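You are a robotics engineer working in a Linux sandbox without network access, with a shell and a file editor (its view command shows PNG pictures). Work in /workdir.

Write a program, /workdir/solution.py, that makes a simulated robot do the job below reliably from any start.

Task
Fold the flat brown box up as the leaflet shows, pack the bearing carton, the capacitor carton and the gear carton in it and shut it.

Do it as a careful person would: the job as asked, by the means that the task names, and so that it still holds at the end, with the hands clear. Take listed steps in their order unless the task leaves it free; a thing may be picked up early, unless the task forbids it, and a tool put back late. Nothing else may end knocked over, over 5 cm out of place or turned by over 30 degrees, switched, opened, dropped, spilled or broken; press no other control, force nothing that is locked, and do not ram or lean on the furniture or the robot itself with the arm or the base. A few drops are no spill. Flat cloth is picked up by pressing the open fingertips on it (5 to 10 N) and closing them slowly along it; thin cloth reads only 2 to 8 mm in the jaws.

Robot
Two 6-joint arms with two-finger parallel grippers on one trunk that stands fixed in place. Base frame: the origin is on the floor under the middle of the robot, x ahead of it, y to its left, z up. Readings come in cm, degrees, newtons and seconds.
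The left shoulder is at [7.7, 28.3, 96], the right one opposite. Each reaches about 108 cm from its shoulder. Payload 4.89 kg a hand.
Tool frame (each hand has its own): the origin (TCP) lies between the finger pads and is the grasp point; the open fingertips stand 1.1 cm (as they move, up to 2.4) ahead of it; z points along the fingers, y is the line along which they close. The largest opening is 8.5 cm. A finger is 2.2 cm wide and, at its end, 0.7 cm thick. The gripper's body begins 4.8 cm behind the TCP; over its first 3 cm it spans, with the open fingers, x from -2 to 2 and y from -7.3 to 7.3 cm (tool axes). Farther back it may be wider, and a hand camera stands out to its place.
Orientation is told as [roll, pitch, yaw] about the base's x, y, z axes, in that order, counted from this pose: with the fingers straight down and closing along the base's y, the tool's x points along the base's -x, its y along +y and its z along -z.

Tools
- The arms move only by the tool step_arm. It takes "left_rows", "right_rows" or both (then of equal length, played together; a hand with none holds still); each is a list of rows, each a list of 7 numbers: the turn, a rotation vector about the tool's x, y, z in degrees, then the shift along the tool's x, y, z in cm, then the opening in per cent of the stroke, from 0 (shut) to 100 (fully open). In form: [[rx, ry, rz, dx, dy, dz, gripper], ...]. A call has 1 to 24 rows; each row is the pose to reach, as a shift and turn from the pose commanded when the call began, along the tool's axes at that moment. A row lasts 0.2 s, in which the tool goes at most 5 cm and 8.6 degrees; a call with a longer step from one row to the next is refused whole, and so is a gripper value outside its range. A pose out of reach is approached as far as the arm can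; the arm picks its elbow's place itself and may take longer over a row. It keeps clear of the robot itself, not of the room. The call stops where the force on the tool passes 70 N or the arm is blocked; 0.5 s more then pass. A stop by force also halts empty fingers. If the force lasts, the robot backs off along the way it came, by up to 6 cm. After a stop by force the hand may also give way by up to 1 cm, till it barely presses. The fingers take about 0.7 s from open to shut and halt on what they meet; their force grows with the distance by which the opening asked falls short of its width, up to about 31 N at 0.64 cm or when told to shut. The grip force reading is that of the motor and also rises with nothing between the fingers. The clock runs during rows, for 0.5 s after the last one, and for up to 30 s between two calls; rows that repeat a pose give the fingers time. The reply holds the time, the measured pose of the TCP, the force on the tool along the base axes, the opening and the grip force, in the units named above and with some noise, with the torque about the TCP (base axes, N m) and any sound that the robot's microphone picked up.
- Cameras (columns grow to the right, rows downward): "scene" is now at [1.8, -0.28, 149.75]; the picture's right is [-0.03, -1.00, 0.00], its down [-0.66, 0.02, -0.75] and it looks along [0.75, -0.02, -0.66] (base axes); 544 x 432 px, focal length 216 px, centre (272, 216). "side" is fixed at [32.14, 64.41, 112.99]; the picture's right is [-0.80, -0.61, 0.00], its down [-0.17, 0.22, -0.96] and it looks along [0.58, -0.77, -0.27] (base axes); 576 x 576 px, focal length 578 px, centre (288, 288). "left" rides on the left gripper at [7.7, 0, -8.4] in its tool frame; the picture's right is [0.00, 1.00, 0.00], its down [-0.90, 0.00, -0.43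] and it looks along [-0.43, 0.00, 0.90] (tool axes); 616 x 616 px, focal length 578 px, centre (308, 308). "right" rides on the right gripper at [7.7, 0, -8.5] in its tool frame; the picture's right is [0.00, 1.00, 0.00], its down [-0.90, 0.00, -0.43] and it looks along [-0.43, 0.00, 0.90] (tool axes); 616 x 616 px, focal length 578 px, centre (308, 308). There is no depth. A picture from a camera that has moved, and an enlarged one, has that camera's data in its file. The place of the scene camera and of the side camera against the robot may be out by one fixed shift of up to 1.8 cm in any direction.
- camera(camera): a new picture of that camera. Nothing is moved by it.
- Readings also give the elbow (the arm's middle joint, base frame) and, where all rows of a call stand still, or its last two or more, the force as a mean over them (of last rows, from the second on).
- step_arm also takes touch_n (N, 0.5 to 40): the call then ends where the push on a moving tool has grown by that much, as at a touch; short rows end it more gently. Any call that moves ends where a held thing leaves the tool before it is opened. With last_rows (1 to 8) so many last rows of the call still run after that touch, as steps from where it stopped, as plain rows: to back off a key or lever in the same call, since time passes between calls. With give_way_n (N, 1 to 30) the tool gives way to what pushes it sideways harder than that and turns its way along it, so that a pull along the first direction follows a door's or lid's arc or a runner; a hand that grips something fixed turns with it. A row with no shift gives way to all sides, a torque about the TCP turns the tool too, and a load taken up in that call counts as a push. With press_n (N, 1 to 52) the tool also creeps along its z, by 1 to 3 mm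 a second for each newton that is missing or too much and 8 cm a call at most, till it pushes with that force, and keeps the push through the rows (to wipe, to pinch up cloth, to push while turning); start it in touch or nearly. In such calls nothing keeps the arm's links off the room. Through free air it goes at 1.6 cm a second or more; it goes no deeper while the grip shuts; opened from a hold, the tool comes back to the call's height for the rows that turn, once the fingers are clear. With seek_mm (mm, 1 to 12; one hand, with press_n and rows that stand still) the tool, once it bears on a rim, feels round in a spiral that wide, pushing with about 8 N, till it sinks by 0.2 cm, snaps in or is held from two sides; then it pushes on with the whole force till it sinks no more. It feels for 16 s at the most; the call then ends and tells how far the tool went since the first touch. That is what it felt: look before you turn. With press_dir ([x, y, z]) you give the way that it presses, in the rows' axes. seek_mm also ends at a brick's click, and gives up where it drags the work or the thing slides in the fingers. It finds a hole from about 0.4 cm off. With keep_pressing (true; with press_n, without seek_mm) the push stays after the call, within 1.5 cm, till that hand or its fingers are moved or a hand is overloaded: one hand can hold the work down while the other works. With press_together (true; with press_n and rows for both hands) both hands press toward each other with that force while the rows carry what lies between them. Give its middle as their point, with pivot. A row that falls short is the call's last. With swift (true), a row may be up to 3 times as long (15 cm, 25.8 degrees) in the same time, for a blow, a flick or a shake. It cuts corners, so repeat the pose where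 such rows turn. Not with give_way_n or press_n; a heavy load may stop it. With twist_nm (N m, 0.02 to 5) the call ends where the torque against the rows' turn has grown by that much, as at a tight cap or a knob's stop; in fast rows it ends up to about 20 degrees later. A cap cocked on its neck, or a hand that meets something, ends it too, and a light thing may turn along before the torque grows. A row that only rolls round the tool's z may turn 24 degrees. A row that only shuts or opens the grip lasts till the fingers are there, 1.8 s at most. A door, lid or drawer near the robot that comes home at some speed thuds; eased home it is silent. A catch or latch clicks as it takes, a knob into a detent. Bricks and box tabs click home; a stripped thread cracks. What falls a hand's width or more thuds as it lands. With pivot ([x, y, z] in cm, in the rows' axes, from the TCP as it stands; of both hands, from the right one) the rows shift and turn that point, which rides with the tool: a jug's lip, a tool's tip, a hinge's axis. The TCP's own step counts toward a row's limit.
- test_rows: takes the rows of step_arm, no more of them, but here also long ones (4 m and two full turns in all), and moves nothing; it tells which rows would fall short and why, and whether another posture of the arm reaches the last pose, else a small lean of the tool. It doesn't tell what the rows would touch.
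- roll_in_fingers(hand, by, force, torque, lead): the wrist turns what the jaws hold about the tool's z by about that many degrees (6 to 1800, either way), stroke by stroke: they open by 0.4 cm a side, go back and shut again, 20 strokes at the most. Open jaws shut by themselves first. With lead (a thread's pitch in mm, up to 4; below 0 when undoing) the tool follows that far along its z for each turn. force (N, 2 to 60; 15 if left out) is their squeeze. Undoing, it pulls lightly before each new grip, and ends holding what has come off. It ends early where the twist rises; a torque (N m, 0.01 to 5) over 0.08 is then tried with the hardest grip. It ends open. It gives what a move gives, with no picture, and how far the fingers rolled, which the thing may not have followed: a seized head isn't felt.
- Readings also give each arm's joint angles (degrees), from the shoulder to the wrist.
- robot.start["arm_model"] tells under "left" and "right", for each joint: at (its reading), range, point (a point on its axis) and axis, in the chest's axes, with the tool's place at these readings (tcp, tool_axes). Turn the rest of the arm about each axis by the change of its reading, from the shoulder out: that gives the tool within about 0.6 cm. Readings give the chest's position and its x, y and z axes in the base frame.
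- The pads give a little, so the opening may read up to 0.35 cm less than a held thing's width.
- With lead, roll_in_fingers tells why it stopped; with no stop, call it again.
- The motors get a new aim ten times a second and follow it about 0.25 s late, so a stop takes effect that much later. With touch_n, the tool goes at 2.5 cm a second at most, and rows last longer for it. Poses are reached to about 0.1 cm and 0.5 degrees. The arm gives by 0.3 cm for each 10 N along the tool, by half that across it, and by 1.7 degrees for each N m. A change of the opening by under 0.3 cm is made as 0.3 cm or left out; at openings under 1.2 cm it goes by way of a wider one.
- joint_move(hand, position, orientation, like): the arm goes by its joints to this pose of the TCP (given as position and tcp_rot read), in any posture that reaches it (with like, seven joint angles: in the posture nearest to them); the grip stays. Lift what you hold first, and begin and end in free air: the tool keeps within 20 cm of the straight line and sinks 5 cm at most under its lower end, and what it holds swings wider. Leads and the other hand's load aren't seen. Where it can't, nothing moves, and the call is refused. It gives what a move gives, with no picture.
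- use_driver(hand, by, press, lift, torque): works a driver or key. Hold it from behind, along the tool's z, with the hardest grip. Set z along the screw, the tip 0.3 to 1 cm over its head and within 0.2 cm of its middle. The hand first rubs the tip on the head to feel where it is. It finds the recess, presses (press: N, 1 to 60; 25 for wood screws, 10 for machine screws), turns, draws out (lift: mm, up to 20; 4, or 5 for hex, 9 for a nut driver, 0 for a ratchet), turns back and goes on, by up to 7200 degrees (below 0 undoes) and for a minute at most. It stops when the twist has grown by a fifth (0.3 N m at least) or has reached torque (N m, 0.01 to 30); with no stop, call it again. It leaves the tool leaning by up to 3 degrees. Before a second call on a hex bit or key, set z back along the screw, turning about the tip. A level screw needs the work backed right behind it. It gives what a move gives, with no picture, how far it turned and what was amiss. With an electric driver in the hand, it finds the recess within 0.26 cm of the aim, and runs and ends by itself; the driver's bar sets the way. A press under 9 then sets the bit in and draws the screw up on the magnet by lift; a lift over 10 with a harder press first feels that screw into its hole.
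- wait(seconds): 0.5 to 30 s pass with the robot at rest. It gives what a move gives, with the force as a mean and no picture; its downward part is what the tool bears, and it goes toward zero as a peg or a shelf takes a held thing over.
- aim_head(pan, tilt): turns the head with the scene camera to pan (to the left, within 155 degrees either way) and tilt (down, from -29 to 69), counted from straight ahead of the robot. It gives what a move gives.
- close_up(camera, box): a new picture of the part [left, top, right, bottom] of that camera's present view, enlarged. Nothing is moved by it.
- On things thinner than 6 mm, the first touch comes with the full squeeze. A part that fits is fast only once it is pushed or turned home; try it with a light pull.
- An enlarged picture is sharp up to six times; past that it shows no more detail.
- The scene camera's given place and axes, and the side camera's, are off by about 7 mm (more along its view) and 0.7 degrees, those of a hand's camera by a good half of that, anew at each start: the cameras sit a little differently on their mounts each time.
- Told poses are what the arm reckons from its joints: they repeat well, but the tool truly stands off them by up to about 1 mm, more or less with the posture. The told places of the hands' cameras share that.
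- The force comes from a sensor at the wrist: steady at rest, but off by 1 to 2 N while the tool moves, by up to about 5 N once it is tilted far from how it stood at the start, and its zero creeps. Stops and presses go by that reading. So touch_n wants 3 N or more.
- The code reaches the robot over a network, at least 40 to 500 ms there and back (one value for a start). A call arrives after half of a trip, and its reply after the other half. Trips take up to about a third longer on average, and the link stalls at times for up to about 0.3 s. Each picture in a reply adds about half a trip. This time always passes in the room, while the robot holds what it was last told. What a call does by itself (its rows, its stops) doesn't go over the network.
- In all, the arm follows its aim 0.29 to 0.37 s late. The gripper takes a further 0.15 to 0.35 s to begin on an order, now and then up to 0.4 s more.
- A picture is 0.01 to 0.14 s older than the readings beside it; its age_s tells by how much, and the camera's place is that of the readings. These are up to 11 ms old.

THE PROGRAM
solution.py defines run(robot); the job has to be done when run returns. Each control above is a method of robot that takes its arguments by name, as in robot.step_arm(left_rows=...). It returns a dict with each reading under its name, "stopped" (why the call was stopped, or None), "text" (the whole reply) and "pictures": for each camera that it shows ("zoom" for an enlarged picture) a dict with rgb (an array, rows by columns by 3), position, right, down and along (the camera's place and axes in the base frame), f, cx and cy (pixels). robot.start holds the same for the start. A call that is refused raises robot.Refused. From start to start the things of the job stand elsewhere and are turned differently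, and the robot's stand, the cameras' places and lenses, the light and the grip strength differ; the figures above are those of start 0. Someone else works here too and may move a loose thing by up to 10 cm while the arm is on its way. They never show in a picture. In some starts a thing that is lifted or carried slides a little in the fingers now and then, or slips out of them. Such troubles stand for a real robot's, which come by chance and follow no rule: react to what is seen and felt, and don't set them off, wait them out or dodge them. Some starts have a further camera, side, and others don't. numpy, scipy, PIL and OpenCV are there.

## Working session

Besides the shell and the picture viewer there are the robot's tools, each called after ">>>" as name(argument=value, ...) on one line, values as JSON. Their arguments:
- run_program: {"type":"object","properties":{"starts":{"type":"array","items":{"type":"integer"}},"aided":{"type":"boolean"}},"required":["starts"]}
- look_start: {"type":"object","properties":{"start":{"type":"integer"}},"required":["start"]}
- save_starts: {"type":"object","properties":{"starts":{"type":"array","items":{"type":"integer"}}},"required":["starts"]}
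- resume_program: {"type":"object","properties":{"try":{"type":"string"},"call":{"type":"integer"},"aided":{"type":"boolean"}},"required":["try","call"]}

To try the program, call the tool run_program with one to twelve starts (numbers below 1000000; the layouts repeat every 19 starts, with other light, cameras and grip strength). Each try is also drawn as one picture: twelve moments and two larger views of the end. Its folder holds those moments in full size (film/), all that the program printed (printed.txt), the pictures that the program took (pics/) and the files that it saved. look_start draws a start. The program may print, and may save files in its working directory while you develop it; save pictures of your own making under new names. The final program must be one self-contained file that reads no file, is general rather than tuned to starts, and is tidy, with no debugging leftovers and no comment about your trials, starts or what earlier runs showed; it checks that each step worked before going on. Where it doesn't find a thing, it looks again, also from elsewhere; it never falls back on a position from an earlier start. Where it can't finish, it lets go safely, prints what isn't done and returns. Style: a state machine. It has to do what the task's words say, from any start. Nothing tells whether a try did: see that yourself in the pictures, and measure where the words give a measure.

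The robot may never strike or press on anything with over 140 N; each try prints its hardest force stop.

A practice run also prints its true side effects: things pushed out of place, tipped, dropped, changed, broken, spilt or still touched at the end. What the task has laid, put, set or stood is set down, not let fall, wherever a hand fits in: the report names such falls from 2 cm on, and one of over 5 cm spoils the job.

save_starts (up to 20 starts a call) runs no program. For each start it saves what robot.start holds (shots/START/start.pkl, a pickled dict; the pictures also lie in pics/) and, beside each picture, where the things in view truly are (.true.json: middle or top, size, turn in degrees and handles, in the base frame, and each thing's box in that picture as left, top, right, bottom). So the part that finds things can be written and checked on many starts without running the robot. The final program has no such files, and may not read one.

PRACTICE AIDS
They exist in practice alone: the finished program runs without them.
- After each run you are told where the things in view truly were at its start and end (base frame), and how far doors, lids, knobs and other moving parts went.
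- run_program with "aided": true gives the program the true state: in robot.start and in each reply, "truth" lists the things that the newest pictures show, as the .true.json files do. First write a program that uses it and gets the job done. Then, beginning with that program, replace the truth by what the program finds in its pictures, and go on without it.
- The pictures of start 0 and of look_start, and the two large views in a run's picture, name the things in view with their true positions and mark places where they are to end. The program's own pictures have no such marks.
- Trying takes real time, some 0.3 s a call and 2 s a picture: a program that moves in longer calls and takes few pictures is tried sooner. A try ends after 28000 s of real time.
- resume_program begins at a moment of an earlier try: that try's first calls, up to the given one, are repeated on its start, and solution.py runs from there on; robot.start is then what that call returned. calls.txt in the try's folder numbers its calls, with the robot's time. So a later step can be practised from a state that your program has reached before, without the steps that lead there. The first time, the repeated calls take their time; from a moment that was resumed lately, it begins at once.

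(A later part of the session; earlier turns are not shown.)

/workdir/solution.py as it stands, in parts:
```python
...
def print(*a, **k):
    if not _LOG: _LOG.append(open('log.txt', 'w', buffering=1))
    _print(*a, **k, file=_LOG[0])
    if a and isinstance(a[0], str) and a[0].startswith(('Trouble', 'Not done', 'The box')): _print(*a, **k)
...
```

```bash
cd /workdir/dev && sed -n 1,420p job.py
```

```text
# ---------------------------------------------------------------- the job

SLOTS = {"bearing": vec(-4.9, -0.2, CARD), "capacitor": vec(0.2, -0.2, CARD), "gear": vec(5.1, -0.2, CARD)}
POSTS = (22, -15), (0, 0), (20, 10), (20, -38), (2, -26), (2, 22)  # where to look for a carton, in this order
PARKED = {LEFT: tip_at(vec(-6, 26, 24), UPRIGHT), RIGHT: tip_at(vec(-6, -44, 24), UPRIGHT)}
BLANK_ENDS = {LEFT: (vec(0, 18.2, 0), -V), RIGHT: (vec(0, -32.3, 0), V)}
WORK_PLACE = 72.3, 16.5  # as far out as the arms can fold, and so far left that the raised lid leaves room to pick
OTHER = {LEFT: RIGHT, RIGHT: LEFT}
PLAY = 1.8  # how much wider than a carton the jaws open
TRIES = 6


def side_on(point, push):
    """The pose of upright shut fingers with their flat side, which does not climb a cut edge, at a point."""
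    return tip_against(point, attitude(90 * push[1]), push)


def on_front_wall(lean=35):
    """The left hand's pose with the end of its fingers on the front wall's outer top corner."""
    axes = attitude(-90, lean, V)
    return tip_at(vec(0, 8.3, 5.1) - 0.35 * axes[:, 0], axes)


def behind_lid(wall, lid, radius, lean):
    """The right hand's pose with its fingertips on the lid's outer face."""
    return Crease.of("lid", {"back wall": wall}).tip_on(lid, radius, attitude(90, lean, -V))


def inner_crease(wall, roll):
    """The inner wall's crease, with its angles counted from the bench."""
    crease = Crease.of("inner wall", {"front wall": wall, "inner wall": roll})
    return Crease(crease.point, crease.length, V)


def above(grasp, height=10.0):
    """The pose from which a grasp is approached: half way back along the fingers, the rest straight up."""
    drawn = grasp.drawn_back(min(5.0, height / 2))
    return drawn.moved((grasp.place[2] + height - drawn.place[2]) * Z)


def between(*states, count=6):
    """Even steps through a list of states, without the first."""
    return [state for a, b in zip(states, states[1:]) for state in np.linspace(a, b, count + 1)[1:]]


HOLDS = {
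    "floor": (RIGHT, tip_at(vec(0, -3, CARD + 0.35), attitude(0, 35, -V)), 26),
    "front wall": (LEFT, on_front_wall(), 22),
    "lid": (LEFT, tip_at(vec(0, -15.5, CARD + 0.45), attitude(-90, 25, V)), 28),
}


class Job:
    """The states of the job. Each does its step, checks it and names the state that comes next."""

    def __init__(self, robot):
        self.arms = Arms(robot)
        self.eyes = Eyes(robot, self.arms)
        self.box = None
        self.angles = {name: 0.0 for name in RANGES}
        self.unsure = set()  # creases that were worked on since the last look
        self.last_worked = set()
        self.bench_edge = None
        self.locked = False
        self.held_at = None
        self.cartons = {}
        self.waiting = list(CARTONS)
        self.carrier = self.carton_in_hand = None

    # ------------------------------------------------------------ moving and looking

    def at(self, hand):
        return self.box.inverse() @ self.arms.aim[hand]

    def go(self, hand, *poses, **options):
        """Moves a hand through poses given in the box frame."""
        self.arms.go(hand, *[self.box @ pose for pose in poses], **options)

    def feel(self, hand, shift, **options):
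        return self.arms.feel(hand, self.box.axes @ shift, **options)

    def way(self, hand, goal, height):
        """Up and across to above the goal, with the fingertips no lower than height; in the base frame."""
        here = self.at(hand)
        way = [here.moved((height - here.tip[2]) * Z)] if here.tip[2] < height - 0.5 else []
        return [self.box @ pose for pose in way + [goal.moved(max(0.0, height - goal.tip[2]) * Z)]]

    def travel(self, hand, goal, height=9.0):
        """Goes to the goal over the box, feeling its way down for the last stretch."""
        self.arms.fly({hand: self.way(hand, goal, height)})
        if goal.tip[2] < height:
            self.go(hand, goal, pace=0.5, touch_n=8)

    def park(self, *hands):
        self.arms.fly({hand: self.way(hand, PARKED[hand], 12) for hand in hands})

    def look(self, hand, u=0.0, v=0.0, axes=UPRIGHT):
        """Takes a hand's camera over a point of the box and measures where the box and its panels are."""
        self.travel(hand, tip_at(vec(u, v, 2), axes).drawn_back(21), height=12)
        self.measure(hand)

    def measure(self, hand):
        self.box, self.angles = self.eyes.measure(hand, self.box, self.angles, self.unsure)
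        self.last_worked, self.unsure = self.unsure or self.last_worked, set()

    def expect(self, name, low, high=180):
        if not low <= self.angles[name] <= high:
            raise Trouble(f"the {name} stands at {self.angles[name]:.0f} degrees")

    def hold(self, place):
        """Presses the box down with one hand, which goes on pressing while the other works."""
        if self.held_at != place:
            hand, pose, force = HOLDS[place]
            self.held_at = None
            self.travel(hand, pose.moved(0.8 * Z))
            if not self.feel(hand, -1.5 * Z, force=4, pace=0.2):
                raise Trouble(f"the {place} is not under the holding hand")
            self.arms.press(hand, force)
            self.held_at = place

    def let_go(self):
        """Sets down what is carried and takes both hands off the box."""
        if self.carrier:
            self.arms.feel(self.carrier, -15 * Z, pace=0.4)
        for hand in (RIGHT, LEFT):
            gap = self.arms.measured(hand).gap
            if gap > 0.15:
                self.arms.grip(hand, min(STROKE, gap + 1.5))
            if self.box and self.at(hand).tip[2] < 21:
                self.arms.move({hand: [self.arms.aim[hand].drawn_back(8)]}, pace=2.0)
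        self.held_at = self.carrier = None
        if self.box:
            self.park(*HANDS)

    # ------------------------------------------------------------ ways of folding

    def touch_bench(self, hand):
        """Lowers the fingertips to just over the bench, or to its level where they are beyond its edge."""
        touched = self.feel(hand, -(self.at(hand).tip[2] + 0.3) * Z)
        self.go(hand, self.at(hand).moved((0.04 if touched else 0.25) * Z))

    def pry_up(self, hand, crease, squeeze=0.75, angle=53):
        """Lifts a panel that lies flat, by the friction of the fingertips on its cut edge."""
        edge = crease.back(0, crease.length)
        self.travel(hand, side_on(edge + 0.8 * crease.out + 0.7 * Z, -crease.out))
        self.touch_bench(hand)
        if not self.feel(hand, -1.6 * crease.out):
            raise Trouble("a panel's edge is not where it was seen")
        show(self, 'edge', [hand])  #DEV
        start, radius = self.at(hand), crease.length - squeeze
        arc = [start.moved(radius * crease.along(angle * share) - crease.length * crease.out)
               for share in (0, 0, 0.15, 0.35, 0.55, 0.78, 1, 1)]
        self.go(hand, *arc, *[arc[-1].moved(by * crease.along(angle)) for by in (0.4, squeeze + 1.5)], pace=4.5)

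    def sweep(self, hand, crease, rest, angle, seconds):
        """Folds a panel that stands off by rest degrees up to angle, holds it there and lets it go."""
        self.travel(hand, crease.pushing(rest).moved(1.3 * crease.out), height=7)
        self.go(hand, *[crease.pushing(a) for a in steps(rest, angle, 9)], pace=1.0)
        self.arms.wait(seconds)
        show(self, 'swept', [hand]); self.peek()  #DEV
        away = crease.pushing(90).moved((crease.length * cos(0.58 * angle - 14) + 0.5) * crease.out)
        self.go(hand, *[crease.pushing(a) for a in steps(angle, 90, 14)], away, away.moved(4 * Z), pace=1.5)

    def fold_flat_panel(self, hand, name, place, wanted, angle, seconds, pry_v=0.0, sweep_v=0.0):
        """Pries a panel off the bench and folds it past square, so far that it springs back to wanted."""
        if self.angles[name] >= wanted:
            return
        self.hold(place)
        crease = Crease.of(name, self.angles, v=pry_v)
        spot = 0.5 * crease.point[0], crease.point[1]
        if self.angles[name] < 11:
            self.unsure.add(name)
            self.pry_up(hand, crease)
            self.look(hand, *spot)
            self.expect(name, 11)
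        self.unsure |= family({name})
        self.sweep(hand, Crease.of(name, self.angles, v=sweep_v), self.angles[name] - 3, angle, seconds)
        self.look(hand, *spot)
        self.expect(name, wanted)

    def swing_ear(self, hand, side, end, axes):
        """Swings an ear in round its upright crease, well past square."""
        name = f"{NAME[side]} {end} ear"
        self.unsure |= {name, f"{NAME[side]} side"}
        crease = Crease.of(name, self.angles, u=10.05 * side)
        radius = crease.length - 1.2
        self.travel(hand, crease.tip_on(0, radius, axes).moved(2.8 * side * U), height=7)
        self.go(hand, *[crease.tip_on(a, radius, axes) for a in [*steps(0, 165, 10), *[165] * 10]], pace=1.5)
        back = [crease.tip_on(a, radius, axes) for a in steps(165, 75, 15)]
        self.go(hand, *back, back[-1].moved(5 * Z), pace=1.5)

    def square_side(self, side):
        """Nudges a side back upright, which the folding of its ear has leant outward."""
        crease = Crease.of(f"{NAME[side]} side", self.angles, v=1.0)
        clear, home = (tip_against(crease.back(a, 3.4), UPRIGHT, -crease.out) for a in (58, 97))
        self.travel(LEFT, clear, height=6.5)
        self.go(LEFT, *[home] * 6, clear, clear.moved(4 * Z), pace=0.6)

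    # ------------------------------------------------------------ states: folding

    def survey(self):
        """Finds the blank and the bench's edge, and learns how the cameras sit on their mounts."""
        self.arms.fly({hand: [Pose([48, y, self.arms.aim[hand].place[2] + 3], UPRIGHT)]
                       for hand, y in ((LEFT, 42), (RIGHT, -42))})
        self.box = self.eyes.find_blank()
        views = [self.eyes.close_up(self.box @ vec(0, -7, 0), 34)]
        for yaw, lean, outward in ((-80, 24, 1.0), (80, 10, 0.0), (0, 10, 0.0)):
            poses = {hand: tip_at(vec(0, v, 0), attitude(way * yaw, lean, way * outward * V - U)).drawn_back(23)
                     for hand, v, way in ((LEFT, 9, 1), (RIGHT, -22, -1))}
            self.arms.fly({hand: [self.box @ pose] for hand, pose in poses.items()})
            views += [self.eyes.view(hand) for hand in HANDS]
        self.box = self.eyes.calibrate(views, self.box)
        self.bench_edge = self.eyes.find_bench_edge(self.box)
        return "place_blank"

    def place_blank(self):
        """Takes the blank lightly between the fingertips at its two ends and slides it to the work place."""
        def beside(hand, gap, height):
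            end, inward = BLANK_ENDS[hand]
            return side_on(end - gap * inward + height * Z, inward)

        def squeeze(gap):
            self.arms.fly({hand: [self.box @ beside(hand, gap, level[hand])] * 4 for hand in HANDS}, pace=0.7)
            return (self.arms.force(LEFT) - self.arms.force(RIGHT)) @ self.box.axes[:, 1] / 2

        self.arms.fly({hand: self.way(hand, beside(hand, 1.8, 0), 6) for hand in HANDS})
        was = self.box
        self.measure(LEFT)
        if max(np.linalg.norm(was @ end - self.box @ end) for end, _ in BLANK_ENDS.values()) > 1.5:
            raise Trouble("the blank has been moved")
        if self.arms.move({hand: [self.box @ beside(hand, 1.8, 1.2)] for hand in HANDS}, pace=0.5, touch_n=8):
            raise Trouble("something lies beside the blank")
        felt = {hand: self.arms.aim[hand].tip[2] for hand in HANDS if self.feel(hand, -2.2 * Z, pace=0.15)}
        if not felt:
            raise Trouble("the bench is not at the height where it was seen")
        self.box = self.eyes.settle(self.box, np.mean(list(felt.values())))
        level = {hand: felt.get(hand, self.box.place[2]) - self.box.place[2] + 0.05 for hand in HANDS}
        show(self, 'bench'); print(felt)  #DEV
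        squeeze(1.8)
        idle = squeeze(0.5)
        gap = next((gap for gap in np.arange(0.05, -0.5, -0.05) if squeeze(gap) - idle > 2), None)
        show(self, f'squeezed {gap} {idle}')  #DEV
        if gap is None:
            raise Trouble("the blank is not between the hands")
        goal = level_pose(min(self.bench_edge + 11, WORK_PLACE[0]), WORK_PLACE[1], self.box.place[2], 0)
        self.arms.fly({hand: [pose @ beside(hand, gap, level[hand]) for pose in self.box.toward(goal, 16)] for hand in HANDS})
        self.box = goal
        show(self, 'carried')  #DEV
        self.arms.fly({hand: [goal @ beside(hand, 0.9, height) for height in (level[hand], 10)] for hand in HANDS}, pace=2.5)
        self.look(LEFT)
        off = goal.inverse() @ self.box
        if abs(off.place[0]) > 1.2 or abs(off.place[1]) > 2 or abs(off.yaw) > 3:
            raise Trouble("the blank slipped on the way")
        return "fold_sides"

    def fold_sides(self):
        for word in NAME.values():
            self.fold_flat_panel(LEFT, f"{word} side", "floor", 81, 153, 25, pry_v=1.0, sweep_v=1.0)
        return "fold_front_ears"

    def fold_front_ears(self):
        self.hold("floor")
        for side, word in NAME.items():
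            if self.angles[f"{word} front ear"] < 78:
                self.swing_ear(LEFT, side, "front", UPRIGHT)
                self.square_side(side)
                self.look(LEFT, 3 * side, 5)
                self.expect(f"{word} front ear", 78)
        return "raise_front_wall"

    def raise_front_wall(self):
        """Pries the inner wall off the bench and sweeps it over the front wall, to break in their creases."""
        self.hold("floor")
        if self.angles["inner wall"] + self.angles["front wall"] < 11:
            self.unsure.add("inner wall")
            self.pry_up(LEFT, Crease(vec(0, 13.3, HALF), 4.9, V), squeeze=0.65, angle=65)
            self.look(LEFT, 0, 13)
            self.expect("inner wall", 11)
        self.unsure |= {"front wall", "inner wall"}
        states = (0, 16), (4, 45), (18, 72), (55, 75), (88, 80), (90, 105)
        way = [inner_crease(wall, roll).pushing(wall + roll) for wall, roll in [states[0], *between(*states, count=4)]]
        self.travel(LEFT, way[0].moved(1.3 * V))
        self.go(LEFT, *way, *way[-1:] * 5, pace=0.9)
        self.go(LEFT, *way[:-14:-1], way[-13].moved(3 * V + 5 * Z), pace=1.5)
        self.look(LEFT, 0, 10)
        self.expect("front wall", 30)
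        return "lock_front_wall"

    def roll_inner_wall(self):
        """Rolls the inner wall over the ears with the left jaws. They rise at the end, to lift the tabs over the floor."""
        def wide(v, z):
            return tip_at(vec(-5, v, z), attitude(0, 55, V), STROKE, finger=1)

        def jaws(roll):
            inner = inner_crease(90, roll).back(90 + roll, np.interp(roll, [65, 130, 157, 180], [2.5, 3.3, 3.8, 2.6]))
            outer = vec(0, np.interp(roll, [130, 180], [7.95, 8.2]), min(3.6, inner[2]))
            span = inner - outer
            lean = np.degrees(np.arctan2(span[2], -span[1]))
            return tip_at(outer - 5 * U, attitude(0, lean, V), np.linalg.norm(span), finger=1)

        self.travel(LEFT, wide(16.6, 4.6))
        self.go(LEFT, wide(12.5, 1.7), wide(10.3, 1.9), wide(7.95, 3.6), pace=0.9)
        way = [jaws(roll) for roll in steps(57, 180, 6)]
        while way and (stopped := self.arms.move({LEFT: [self.box @ pose for pose in way]}, pace=0.5)):
            if "held thing" not in stopped:
                raise Trouble(f"the inner wall does not roll over ({stopped})")
            way = way[1 + int(np.argmin([self.at(LEFT).angle_to(pose) for pose in way])):]
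        if self.arms.grip(LEFT, 0) > 1.2:
            show(self, 'jammed'); self.peek()  #DEV
            self.go(LEFT, self.at(LEFT).moved(0.8 * Z), pace=0.2)
        show(self, 'rolled'); self.peek()  #DEV
        if not 0.7 < self.arms.grip(LEFT, 0.62) < 1.2:
            raise Trouble("the front wall is not in the jaws")

    def press_tabs_home(self):
        """Presses on the top of the wall that the left jaws hold. Tells whether the tabs clicked."""
        self.held_at = None
        axes = attitude(90, 42, -V)
        wall = (self.box.inverse() @ self.arms.measured(LEFT)).place[1]
        self.travel(RIGHT, tip_at(vec(5.5, 0, 8), axes), height=8)
        self.go(RIGHT, tip_at(vec(5.5, wall - 0.4, 6.3) - 1.1 * axes[:, 0], axes), pace=0.5, touch_n=8)
        if not self.feel(RIGHT, -1.8 * Z, force=4, pace=0.2):
            raise Trouble("the front wall is not under the right hand")
        clicks = 0
        for force in (26, 38, 46, 52):
            self.arms.press(RIGHT, force)
            show(self, 'pressed'); self.peek()  #DEV
            clicks += self.arms.reading["text"].count("click")
            if clicks and force > 30:
                break
        off = self.at(RIGHT).moved(5 * Z)
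        self.arms.fly({RIGHT: [self.box @ off, self.box @ off.moved(3 * Z - 16 * V)]}, pace=2.5)
        self.arms.grip(LEFT, 3.0)
        return clicks > 0

    def lock_front_wall(self):
        self.hold("floor")
        self.unsure |= {"front wall", "inner wall"}
        self.roll_inner_wall()
        self.locked |= self.press_tabs_home()
        self.angles.update({"front wall": 90, "inner wall": 180})
        self.look(LEFT, 0, 4)
        self.peek()  #DEV
        self.expect("front wall", 84)
        self.expect("inner wall", 168, 195)
        if not self.locked:
            raise Trouble("the tabs have not clicked into their slots")
        return "fold_back_ears"

    def fold_back_ears(self):
        self.hold("front wall")
        axes = attitude(0, 10, -V)
        for side, word in reversed(NAME.items()):
            if self.angles[f"{word} back ear"] < 78:
                self.swing_ear(RIGHT, side, "back", axes)
                self.look(RIGHT, 2 * side, -8, axes)
                self.expect(f"{word} back ear", 78)
        return "fold_lid_edges"

    def fold_lid_edges(self):
        """Folds the flap and the wings while the bench backs the lid. The flap is left springy, to hold the lid shut."""
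        self.travel(RIGHT, tip_at(vec(0, -32, 16), UPRIGHT))
        self.fold_flat_panel(RIGHT, "flap", "lid", 42, 110, 0.5)
        for word in NAME.values():
            self.fold_flat_panel(RIGHT, f"{word} wing", "lid", 83, 163, 3, pry_v=-19.4, sweep_v=-23.0)
        return "raise_back_wall"

    def raise_back_wall(self):
        """Takes the near wing in the jaws and swings the back wall up by it, with the lid."""
        def by_wing(wall, gap=0.0):
            lid = panel_poses(ORIGIN, {"back wall": wall})["lid"]
            return lid @ tip_at(vec(-8.15, -22.0, 1.75), attitude(-90, 55, -V)).opened(gap)

        rest = self.angles["back wall"]
        if rest < 25:
            self.hold("front wall")
            self.unsure |= {"back wall", "lid"}
            self.travel(RIGHT, by_wing(rest, 3.5), height=by_wing(rest).tip[2] + 6)
            if not 0.1 < self.arms.grip(RIGHT, 0) < 0.7:
                raise Trouble("the wing is not in the jaws")
            self.go(RIGHT, *[by_wing(wall) for wall in steps(rest, 88, 4)])
            self.arms.wait(25)
            self.go(RIGHT, *[by_wing(wall) for wall in steps(88, 52, 5)])
            self.arms.grip(RIGHT, 3.5)
            self.go(RIGHT, by_wing(52, 3.5).drawn_back(9))
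            self.look(RIGHT, -4, -12, attitude(-60, 8, -V))
            self.expect("back wall", 25)
        self.held_at = None
        self.park(*HANDS)
        return "find_carton"

    # ------------------------------------------------------------ states: packing and shutting

    def room(self, hand, way, name):
        """How near the arm comes to the box and the other cartons at poses in the base frame; less than any if out of reach."""
        things = [pose @ PANELS[part].rim for part, pose in panel_poses(self.box, self.angles).items() if part != "floor"]
        things = np.vstack(things + [carton.rim() for other, carton in self.cartons.items() if other != name])
        postures = [self.arms.posture(hand, pose) for pose in way]
        if any(posture is None for posture in postures):
            return -np.inf
        balls = np.vstack([self.arms.balls(hand, posture, way[0].gap) for posture in postures])
        return (np.linalg.norm(things[:, None] - balls[:, :3], axis=2) - balls[:, 3]).min()

    def plan_grasp(self, name):
        """The hand and its pose to take a carton, if it can be by its ends, and leant no more than the reach asks for."""
        carton, plans = self.cartons[name], []
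        for hand, crosswise in product(HANDS, (0, 1)):
            yaw = (carton.pose.yaw + 90 * crosswise + 90) % 180 - 90
            toward, width = turn(Z, yaw) @ -U, carton.size[1 - crosswise]
            for lean in range(0, 43, 3):
                grasp = tip_at(carton.pose.place + (0.45 + 1.1 * sin(lean)) * Z - 0.8 * sin(lean) * toward,
                               attitude(yaw, lean, toward), width).opened(width + PLAY)
                if (room := self.room(hand, [grasp, above(grasp)], name)) > -np.inf:
                    cost = lean + abs(yaw) / 4 + 12 * (hand == RIGHT) + 40 * crosswise * np.ptp(carton.size[:2]) - 25 * min(room, 1.2)
                    plans.append((cost, hand, grasp))
                    print('   plan', hand, crosswise, round(yaw), lean, round(room, 1), round(cost))  #DEV
                    break
        if not plans:
```

```bash
cd /workdir/dev && sed -n 420,600p job.py; cat devarms.py deveyes.py
```

```text
        if not plans:
            raise Trouble(f"the {name} carton is out of reach")
        return min(plans, key=lambda plan: plan[0])[1:]

    def plan_carry(self, hand, name, down):
        """The lowest way round the raised lid and over the far side, to above the pose down; in the box frame."""
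        ways = []
        for height, axes in product((8.5, 11, 15, 19, 23), (down.axes, attitude(0, 24, -U))):
            lifted = above(self.at(hand), height)
            gate = Pose(down.place + vec(13, -2, height + 0.5) - SLOTS[name], axes, down.gap)
            way = [lifted, *lifted.toward(gate, 6), *gate.toward(down.moved(height * Z), 2), down.moved(5.5 * Z)]
            ways.append((self.room(hand, [self.box @ pose for pose in way], name), way))
            if ways[-1][0] > 1:
                break
        print('   carry', [round(w[0], 2) for w in ways])  #DEV
        return max(ways, key=lambda way: way[0])[1]

    def spot(self, name, view, middle, half):
        """Notes where a view shows a carton. Tells whether it does."""
        carton = self.eyes.find_carton(name, view, middle, half, self.bench_edge)
        if carton:
            self.cartons[name] = carton
        return carton is not None

    def in_slot(self, name):
        corners = self.box.inverse() @ self.cartons[name].rim()
        return bool(np.abs(corners[:, 0]).max() < 7.9 and np.abs(corners[:, 1] + 0.5).max() < 6.9 and corners[:, 2].max() < 4.8
                    and abs(corners[:, 0].mean() - SLOTS[name][0]) < 1.1)

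    def find_carton(self):
        """Looks for the next carton behind the box, then in it and all round it."""
        name = self.waiting[0]
        for u, v in POSTS:
            point = self.box @ vec(u, v, 0)
            hand = LEFT if point[1] > -5 else RIGHT
            post = tip_at(vec(u, v, 0), attitude(0, np.clip(point[0] - 68, 0, 30), -U)).drawn_back(30)
            self.arms.fly({hand: self.way(hand, post, 24), OTHER[hand]: self.way(OTHER[hand], PARKED[OTHER[hand]], 24)})
            view = self.eyes.view(hand)
            if [self.spot(other, view, point, 25) for other in self.waiting][0]:
                return "check_carton" if self.in_slot(name) else "pick_carton"
        raise Trouble(f"the {name} carton is nowhere to be seen")

    def pick_carton(self):
        """Takes the carton, after a last look from close by."""
        name = self.waiting[0]
        hand, grasp = self.plan_grasp(name)
        self.arms.fly({OTHER[hand]: self.way(OTHER[hand], PARKED[OTHER[hand]], 24)})
        self.arms.fly({hand: self.way(hand, self.box.inverse() @ above(grasp), 22)})
        self.arms.go(hand, above(grasp), pace=0.5, touch_n=8)
        was = self.cartons[name]
        if not self.spot(name, self.eyes.view(hand), was.pose.place, 12) or not self.cartons[name].lies_like(was):
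            raise Trouble(f"the {name} carton has been moved")
        carton = self.cartons[name]
        grasp = carton.pose @ (was.pose.inverse() @ grasp)
        self.arms.fly({hand: [above(grasp), above(grasp, 4.0)]}, pace=2.0)
        self.arms.go(hand, grasp, pace=0.5, touch_n=5)
        width = grasp.gap - PLAY
        gap = self.arms.grip(hand, width - 1.2)
        show(self, 'gripped', [hand]); snap(self, hand)  #DEV
        if abs(gap - width + 0.1) > 0.5:
            raise Trouble(f"the {name} carton is not in the jaws")
        self.carrier, self.carton_in_hand = hand, self.arms.aim[hand].inverse() @ carton.pose
        return "put_carton_in"

    def put_carton_in(self):
        name, hand, held = self.waiting[0], self.carrier, self.at(self.carrier)
        axes = attitude(0, min(22, np.degrees(np.arccos(min(1, -held.axes[2, 2])))), -U)
        down = Pose(SLOTS[name] - axes @ self.carton_in_hand.place, axes, held.gap)
        self.go(hand, *self.plan_carry(hand, name, down), pace=2.0, swing=5.0)
        show(self, 'over', [hand]); snap(self, hand); self.peek()  #DEV
        if not self.feel(hand, -6.3 * Z, force=4, pace=0.3) or self.at(hand).place[2] > down.place[2] + 1.9:
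            raise Trouble(f"the {name} carton does not come down on the box's floor")
        show(self, 'down', [hand]); self.peek()  #DEV
        self.arms.grip(hand, self.arms.measured(hand).gap + 1.0)
        self.carrier = None
        self.go(hand, self.at(hand).drawn_back(3), self.at(hand).drawn_back(3).moved(9 * Z), pace=1.5)
        return "check_carton"

    def check_carton(self):
        """Looks into the box, where all that was packed so far has to lie in its place."""
        self.arms.fly({RIGHT: self.way(RIGHT, PARKED[RIGHT], 24)})
        self.look(LEFT, -1, 0, attitude(0, 4, V))
        view = self.eyes.view(LEFT)
        packed = [name for name in CARTONS if name not in self.waiting[1:]]
        amiss = [name for name in packed if not (self.spot(name, view, self.box @ SLOTS[name], 10) and self.in_slot(name))]
        self.waiting = amiss + self.waiting[1:]
        if amiss:
            raise Trouble(f"the {amiss[0]} carton does not lie in its place")
        return "find_carton" if self.waiting else "shut_lid"

    def shut_lid(self):
        """The right hand lowers the lid while the left one holds the box and tucks the flap in."""
        def lower(*states, pace=0.5):
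            self.go(RIGHT, *[behind_lid(*state) for state in between(*states)], pace=pace, touch_n=14)
            show(self, 'lowered'); self.peek()  #DEV

        self.travel(RIGHT, PARKED[RIGHT], height=24)
        self.hold("front wall")
        self.measure(RIGHT)
        self.unsure = {"back wall", "lid", "flap"}
        wall, lid = self.angles["back wall"] - 10, self.angles["lid"]
        start = behind_lid(wall, lid, 12.5, 55)
        self.travel(RIGHT, start.moved(-9 * V), height=20)
        self.go(RIGHT, start)
        lower((wall, lid, 12.5, 55), (70, lid, 11, 55), (90, lid, 8.5, 50), (90, 64, 9.5, 32))
        slip = self.at(LEFT).place - on_front_wall().place
        self.arms.press(LEFT, 15, *[self.box @ on_front_wall(lean).moved(slip) for lean in steps(35, 0, 3)])
        lower((90, 64, 9.5, 32), (90, 78, 9.7, 30), pace=0.4)
        self.held_at = None
        off = self.at(LEFT).moved(2.5 * Z)
        self.arms.fly({LEFT: [self.box @ off, self.box @ off.moved(4 * Z + 16 * V)]}, pace=1.5)
        show(self, 'left'); self.peek()  #DEV
        lower((90, 78, 9.7, 30), (90, 92, 10, 15), pace=0.3)
        self.arms.wait(4)
        self.go(RIGHT, self.at(RIGHT).moved(2 * Z), pace=0.4)
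        self.angles.update({"back wall": 88, "lid": 92, "flap": 88})
        self.unsure = {"lid"}
        self.look(RIGHT, 0, -2, attitude(90, 0))
        self.expect("lid", 85, 100)
        return "withdraw"

    def withdraw(self):
        self.park(*HANDS)
        return None

    def recover(self, state):
        """Lets go after a trouble and looks at the box anew. Names the state to go on with."""
        self.let_go()
        if state in ("survey", "place_blank"):
            return "survey"
        self.unsure |= self.last_worked | {"back wall"}
        self.look(LEFT)
        return "find_carton" if state.endswith(("carton", "carton_in")) else state


STEPS = {
    "survey": "finding the blank",
    "place_blank": "laying the blank ready",
    "fold_sides": "folding up the sides",
    "fold_front_ears": "turning in the front ears",
    "raise_front_wall": "raising the front wall",
    "lock_front_wall": "locking the front wall",
    "fold_back_ears": "turning in the back ears",
    "fold_lid_edges": "folding the lid's flap and wings",
    "raise_back_wall": "raising the back wall",
    "find_carton": "finding the cartons",
    "pick_carton": "picking the cartons",
    "put_carton_in": "putting the cartons in",
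    "check_carton": "checking the cartons",
    "shut_lid": "shutting the lid",
    "withdraw": "taking the hands away",
}


def run(robot):
    dev_prepare(robot)  #DEV
    job, state, troubled, failures = Job(robot), "survey", False, Counter()
    job, state = dev_start(job, state)  #DEV
    while state and failures[state] < TRIES:
        try:
            if dev_state(job, state, troubled): return  #DEV
            state, troubled = job.recover(state) if troubled else getattr(job, state)(), False
        except (Trouble, robot.Refused) as trouble:
            print(f"Trouble with {STEPS[state]}: {trouble}.")
            failures[state] += 1
            troubled = True
    if state:
        with suppress(Trouble, robot.Refused):
            job.let_go()
        print("Not done:", ", ".join(list(STEPS.values())[list(STEPS).index(state):]) + ".")
    else:
        print("The box is folded, packed and shut.")
np.set_printoptions(precision=2, suppress=True, linewidth=200)
def _note(self, plans, options):
    r = self.reading
    extra = [l for l in r['text'].split('\n') if not l.startswith(('clock', 'left_', 'right_', 'chest', 'head', 'left joints', 'right joints'))]
    if r['stopped'] and 'as was asked' in r['stopped']:
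        extra = [l for l in extra if 'as was asked' not in l]
    if extra: print('   NOTE', r['clock'], [l[:260] for l in extra])
Arms.note = _note
def show(job, tag, hands=(LEFT, RIGHT)):
    a = job.arms; inv = job.box.inverse()
    print(f"{tag} t={a.reading['clock']}", *[f"| {h[0]} tip{inv @ a.measured(h).tip} e{inv.axes @ (a.measured(h).place - a.aim[h].place)} F{inv.axes @ vec(*a.reading.get(h + '_mean force', a.reading[h + '_wrist_force']))} g{a.reading[h + '_finger_gap']}" for h in hands])
CAMS = {}
SHORT = {'right side': 'nS', 'left side': 'fS', 'right front ear': 'nFE', 'left front ear': 'fFE', 'right back ear': 'nBE', 'left back ear': 'fBE', 'front wall': 'FW', 'wall top': 'WT', 'inner wall': 'IW', 'back wall': 'BW', 'lid': 'LID', 'lid flap': 'FLAP', 'right lid wing': 'nW', 'left lid wing': 'fW'}
def truth(r):
    return {t['name'].replace('flat brown box ', ''): t for t in r.get('truth', [])}
def snap(job, cam, where=(0, 0, 2), half=15, tag=''):
    robot = job.arms.robot
    if cam in (LEFT, RIGHT):
        r = robot.camera(camera=cam)
    else:
        if cam == 'scene': CAMS[cam] = dict(job.eyes.overview.rec['cam'], rgb=job.eyes.overview.colour)
        if cam not in CAMS:
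            CAMS[cam] = (robot.start if cam in robot.start.get('pictures', {}) else robot.camera(camera=cam))['pictures'][cam]
        c = CAMS[cam]
        d = job.box @ vec(*where) - c['position']; z = d @ c['along']
        x = c['cx'] + c['f'] * (d @ c['right']) / z; y = c['cy'] + c['f'] * (d @ c['down']) / z; h = c['f'] * half / z
        H, W = c['rgb'].shape[:2]
        r = robot.close_up(camera=cam, box=[int(max(0, x - h)), int(max(0, y - h * H / W)), int(min(W, x + h)), int(min(H, y + h * H / W))])
    T = truth(r)
    o = ' '.join(f"{s}={T[n]['now']:.0f}" for n, s in SHORT.items() if n in T and abs(T[n]['now']) > 0.5)
    o += ' unseen:' + ','.join(s for n, s in SHORT.items() if n not in T)
    if 'flat brown box' in T:
        t = T['flat brown box']; o = f"box{job.box.inverse() @ vec(*t['centre'])} yaw {(t['yaw'] + 360) % 360 - 180} tilt {t['tilt']} " + o
    if T: print('     >', tag, o, *[f"{n[:4]}{job.box.inverse() @ vec(*T[n]['centre'])} {(T[n]['yaw'] + 180) % 180 - 90:.0f} t{T[n].get('tilt')}" for n in T if n.endswith(' carton') and STATE[0].endswith(('carton', 'carton_in', 'lid'))])
    return T
PIV = {'right side': (-8.65, 0), 'left side': (8.65, 0), 'front wall': (0, 8.15), 'back wall': (0, -8.15), 'flat brown box': (0, 0)}
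def true_box(T):
    t = T['flat brown box']; c = vec(*t['centre']); yaws = [np.radians(t['yaw'] - 180)]; w = [1 / .005]
    for n, p in PIV.items():
        if n in T and 'pivot' in T[n]:
            d = vec(*T[n]['pivot']) - c
            yaws.append(np.arctan2(d[1], d[0]) - np.arctan2(p[1], p[0])); w.append(8.4 / .04)
            a = T[n]['axis']; ref = {'right side': 90, 'left side': -90, 'front wall': 0, 'back wall': 180}[n]
            yaws.append(np.arctan2(a[1], a[0]) - np.radians(ref)); w.append(1 / .003)
    w = np.array(w) ** 2
    yaw = np.degrees(np.angle((w * np.exp(1j * np.array(yaws))).sum()))
    return Pose([c[0], c[1], 76.0], turn(Z, yaw))
PEEK = [False]
def _peek(self, tag=''):
    if PEEK[0]: snap(self, 'side' if PEEK[0] == 'side' else 'scene', half=16, tag=tag)
Job.peek = _peek
STATE = ['']
SAVED = []
OPT = dict(resume=None, state=None, held=None, stop=None, visits=99)
JOBKEYS = ('box', 'angles', 'unsure', 'last_worked', 'locked', 'held_at', 'carrier', 'carton_in_hand', 'cartons', 'waiting', 'bench_edge')
def plain(x):
    if isinstance(x, Pose): return ('POSE', x.place.copy(), x.axes.copy(), x.gap)
    if isinstance(x, Carton): return ('CARTON', plain(x.pose), x.size)
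    if isinstance(x, (list, np.ndarray)): return x.copy()
    if isinstance(x, dict): return {k: plain(v) for k, v in x.items()}
    if isinstance(x, set): return set(x)
    return x
def posed(x):
    if isinstance(x, tuple) and len(x) == 4 and isinstance(x[0], str) and x[0] == 'POSE': return Pose(*x[1:])
    if isinstance(x, tuple) and len(x) == 3 and isinstance(x[0], str) and x[0] == 'CARTON': return Carton(posed(x[1]), x[2])
    if isinstance(x, dict): return {k: posed(v) for k, v in x.items()}
    return x
def dev_state(job, state, troubled):
    STATE[0] = state; print('==', 'recover' if troubled else state, job.arms.reading['clock'])
    SAVED.append(dict(state=state, clock=job.arms.reading['clock'], job=plain({k: getattr(job, k, None) for k in JOBKEYS}), aim=plain(job.arms.aim),
                      eyes=plain({k: v for k, v in vars(job.eyes).items() if k in ('mounts', 'tints')})))
    pickle.dump(dict(states=SAVED, model=job.arms.model), open('states.pkl', 'wb'))
    return state == OPT['stop'] or len(SAVED) > OPT['visits']
def dev_prepare(robot):
    if 'arm_model' not in robot.start:
        robot.start['arm_model'] = pickle.load(open('/workdir/runs/029_start5/looks.pkl', 'rb'))['model']
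def dev_start(job, state):
    if OPT['resume']:
        clock = job.arms.reading['clock']
        S = min(pickle.load(open(f"/workdir/runs/{OPT['resume']}/states.pkl", 'rb'))['states'], key=lambda s: abs(s['clock'] - clock))
        print('resumed', S['state'], S['clock'], clock)
        vars(job).update(posed(S['job'])); vars(job.eyes).update(posed(S['eyes'])); job.arms.aim = posed(S['aim'])
        job.eyes.overview = job.eyes.view('scene')
        return job, OPT['state'] or S['state']
    if OPT['state']:
        T = {}
        for cam in ('scene', 'side', LEFT, RIGHT):
            try: T.update(truth(job.arms.robot.camera(camera=cam)))
            except job.arms.robot.Refused: pass
        job.box = true_box(T); job.angles = true_angles(T, job.angles); job.held_at = OPT['held']
        job.peek('resumed')
        return job, OPT['state']
    return job, state
_print = print
_LOG = []
def print(*a, **k):
    if not _LOG: _LOG.append(open('log.txt', 'w', buffering=1))
    _print(*a, **k, file=_LOG[0])
    if a and isinstance(a[0], str) and a[0].startswith(('Trouble', 'Not done', 'The box')): _print(*a, **k)

import pickle, time
TN = {'front wall': 'front wall', 'back wall': 'back wall', 'lid': 'lid', 'flap': 'lid flap'}
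for _w, _t in (('near', 'right'), ('far', 'left')):
    TN.update({f'{_w} side': f'{_t} side', f'{_w} front ear': f'{_t} front ear', f'{_w} back ear': f'{_t} back ear', f'{_w} wing': f'{_t} lid wing'})
def true_angles(T, angles):
    a = dict(angles)
    a.update({n: T[t]['now'] for n, t in TN.items() if t in T})
    if 'inner wall' in T and 'wall top' in T: a['inner wall'] = T['inner wall']['now'] + T['wall top']['now']
    return a
def true_carton(T, name):
    t = T[name + ' carton']; c = t['centre']
    return level_pose(c[0], c[1], t['foot_top_z'][0], (t['yaw'] + 180) % 180 - 90)
SH = {n: ''.join(w[0] for w in n.split()) for n in RANGES}; SH.update({'far wing': 'fwg', 'near wing': 'nwg', 'flap': 'flap', 'lid': 'lid'})
def box_error(b, T):
    if 'flat brown box' not in T: return ''
    t = true_box(T); return f"err{b.place - t.place} {b.yaw - t.yaw:.2f}"
RealEyes = Eyes
class Tap:
    def __init__(self, robot): self.robot, self.last = robot, {}
    def __getattr__(self, name):
        def call(**k):
            self.last = getattr(self.robot, name)(**k); return self.last
        return call
class Eyes(RealEyes):
    def __init__(self, robot, arms):
        RealEyes.__init__(self, Tap(robot), arms); self.log, self.taken = [], []
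    def _view(self, camera, picture):
        v = RealEyes._view(self, camera, picture)
        v.rec = dict(name=camera, cam={k: x for k, x in picture.items() if k != 'rgb'}, reading={k: x for k, x in self.arms.reading.items() if k not in ('pictures', 'text', 'truth')}, T=truth(self.robot.last))
        self.taken.append(v.rec); return v
    def save(self, kind, views, **data):
        self.log.append(dict(kind=kind, state=STATE[0], views=list(views), mounts=dict(self.mounts), tints={k: v.copy() for k, v in self.tints.items()}, **data))
        pickle.dump(dict(log=self.log, model=self.arms.model), open('looks.pkl', 'wb'))
        T = {}
        for v in views: T.update(v['T'])
        return T
    def find_blank(self):
        self.taken = []
        try: b = RealEyes.find_blank(self)
        finally: T = self.save('find', self.taken[2:])
        print('     found', b.place, round(b.yaw, 1), box_error(b, T)); return b
    def calibrate(self, views, box):
        T = self.save('calibrate', [v.rec for v in views]); b = RealEyes.calibrate(self, views, box)
        print('     calib', b.place, round(b.yaw, 1), box_error(b, T)); return b
    def measure(self, hand, box, angles, unsure):
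        self.taken = []; t = time.process_time()
        try: b, a = RealEyes.measure(self, hand, box, angles, unsure)
        finally: T = self.save('measure', self.taken, box=(box.place, box.axes), angles=dict(angles), unsure=set(unsure))
        ta = true_angles(T, {n: np.nan for n in RANGES}); q = self.report
        print(f'     look#{len(self.log) - 1}', b.place, round(b.yaw, 1), box_error(b, T), f'q{q[0]:.2f} {q[1]:.2f}',
              ' '.join(f"{SH[n]}={a[n]:.0f}" + (f"/{ta[n]:.0f}" if np.isfinite(ta[n]) else '') for n in RANGES if n in unsure or abs(a[n] - ta[n]) > 4 or abs(a[n] - angles[n]) > 6), q[2] or '', f'{time.process_time() - t:.1f}s')
        return b, a
    def find_carton(self, name, view, middle, half, nearest):
        T = self.save('carton', [view.rec], name=name, middle=middle, half=half, nearest=nearest)
        c = RealEyes.find_carton(self, name, view, middle, half, nearest); r = self.report
        o = f'     carton#{len(self.log) - 1} {name} m{r[0]:.2f} q{r[2]:.2f} ' + ('NONE' if c is None else f'{c.pose.place} {c.pose.yaw:.0f} {c.size}')
        if name + ' carton' in T:
            t = true_carton(T, name); o += f" true{t.place} {t.yaw:.0f} tilt {T[name + ' carton'].get('tilt')}"
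        print(o); return c
```

```bash
cd /workdir/dev && cat ed.py && cat > final.sh <<'EOF'
#!/bin/bash
cd /workdir/dev; cat core.py model.py eyes.py eyes2.py job.py | grep -v '#DEV' > /workdir/solution.py
python3 -m py_compile /workdir/solution.py && python3 lint.py /workdir/solution.py
EOF
chmod +x final.sh
cat > lint.py <<'EOF'
import ast, sys, re, builtins
src = open(sys.argv[1]).read(); tree = ast.parse(src)
loads = {n.id for n in ast.walk(tree) if isinstance(n, ast.Name) and isinstance(n.ctx, ast.Load)}
attrs = {n.attr for n in ast.walk(tree) if isinstance(n, ast.Attribute) and isinstance(n.ctx, ast.Load)}
strs = {n.value for n in ast.walk(tree) if isinstance(n, ast.Constant) and isinstance(n.value, str)}
stores = {n.id for n in ast.walk(tree) if isinstance(n, ast.Name) and isinstance(n.ctx, ast.Store)}
defs = {n.name for n in ast.walk(tree) if isinstance(n, (ast.FunctionDef, ast.ClassDef))}
args = {n.arg for n in ast.walk(tree) if isinstance(n, ast.arg)} | {n.name for n in ast.walk(tree) if isinstance(n, ast.ExceptHandler)}
imps = {(a.asname or a.name) for n in ast.walk(tree) if isinstance(n, (ast.Import, ast.ImportFrom)) for a in n.names}
print('undefined', loads - stores - defs - args - imps - set(dir(builtins)))
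print('unused defs', {d for d in defs | imps if d not in loads | attrs | strs and not d.startswith('__')} - {'run'})
print('unused globals', {n.id for s in tree.body if isinstance(s, ast.Assign) for n in ast.walk(s) if isinstance(n, ast.Name) and isinstance(n.ctx, ast.Store)} - loads)
print('unused attrs', {n.attr for n in ast.walk(tree) if isinstance(n, ast.Attribute) and isinstance(n.ctx, ast.Store)} - attrs)
for f in ast.walk(tree):
    if isinstance(f, ast.FunctionDef):
        l = {n.id for n in ast.walk(f) if isinstance(n, ast.Name) and isinstance(n.ctx, ast.Load)}
        s = {n.id for n in ast.walk(f) if isinstance(n, ast.Name) and isinstance(n.ctx, ast.Store)} | {a.arg for a in f.args.args}
        if s - l - {'_', 'self', 'cls'}: print('unused in', f.name, s - l - {'_', 'self', 'cls'})
print('lines', src.count('\n'), 'long', [(i + 1, len(l)) for i, l in enumerate(src.split('\n')) if len(l) > 130])
EOF
./final.sh; ls /workdir /workdir/runs | head -80
```

```text
def edit(f,*pairs):
    s=open('/workdir/dev/'+f).read()
    for a,b in pairs:
        assert s.count(a)==1,(f,a,s.count(a))
        s=s.replace(a,b)
    open('/workdir/dev/'+f,'w').write(s)
undefined set()
unused defs set()
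unused globals set()
unused attrs set()
lines 1405 long [(313, 133), (328, 134), (329, 137), (466, 131), (770, 135), (1240, 134)]
/workdir:
__pycache__
dev
m1.png
m2.png
pics
r_002_left.png
r_009_right.png
runs
shots
solution.py
start0

/workdir/runs:
002_start0
003_start4
004_start4
005_start4
006_start4
007_start4
008_start4
009_start4
010_start4
011_start4
012_start4
013_start0
014_start0
015_start0
016_start0
017_start0
018_start0
019_start0
020_start0
021_start0
022_start0
023_start0
024_start0
025_start0
026_start0
027_start0
028_start0
029_start17
029_start5
030_start5
031_start0
031_start13
031_start18
031_start4
033_start1
033_start10
033_start11
033_start2
033_start3
033_start5
033_start6
033_start7
033_start8
033_start9
```

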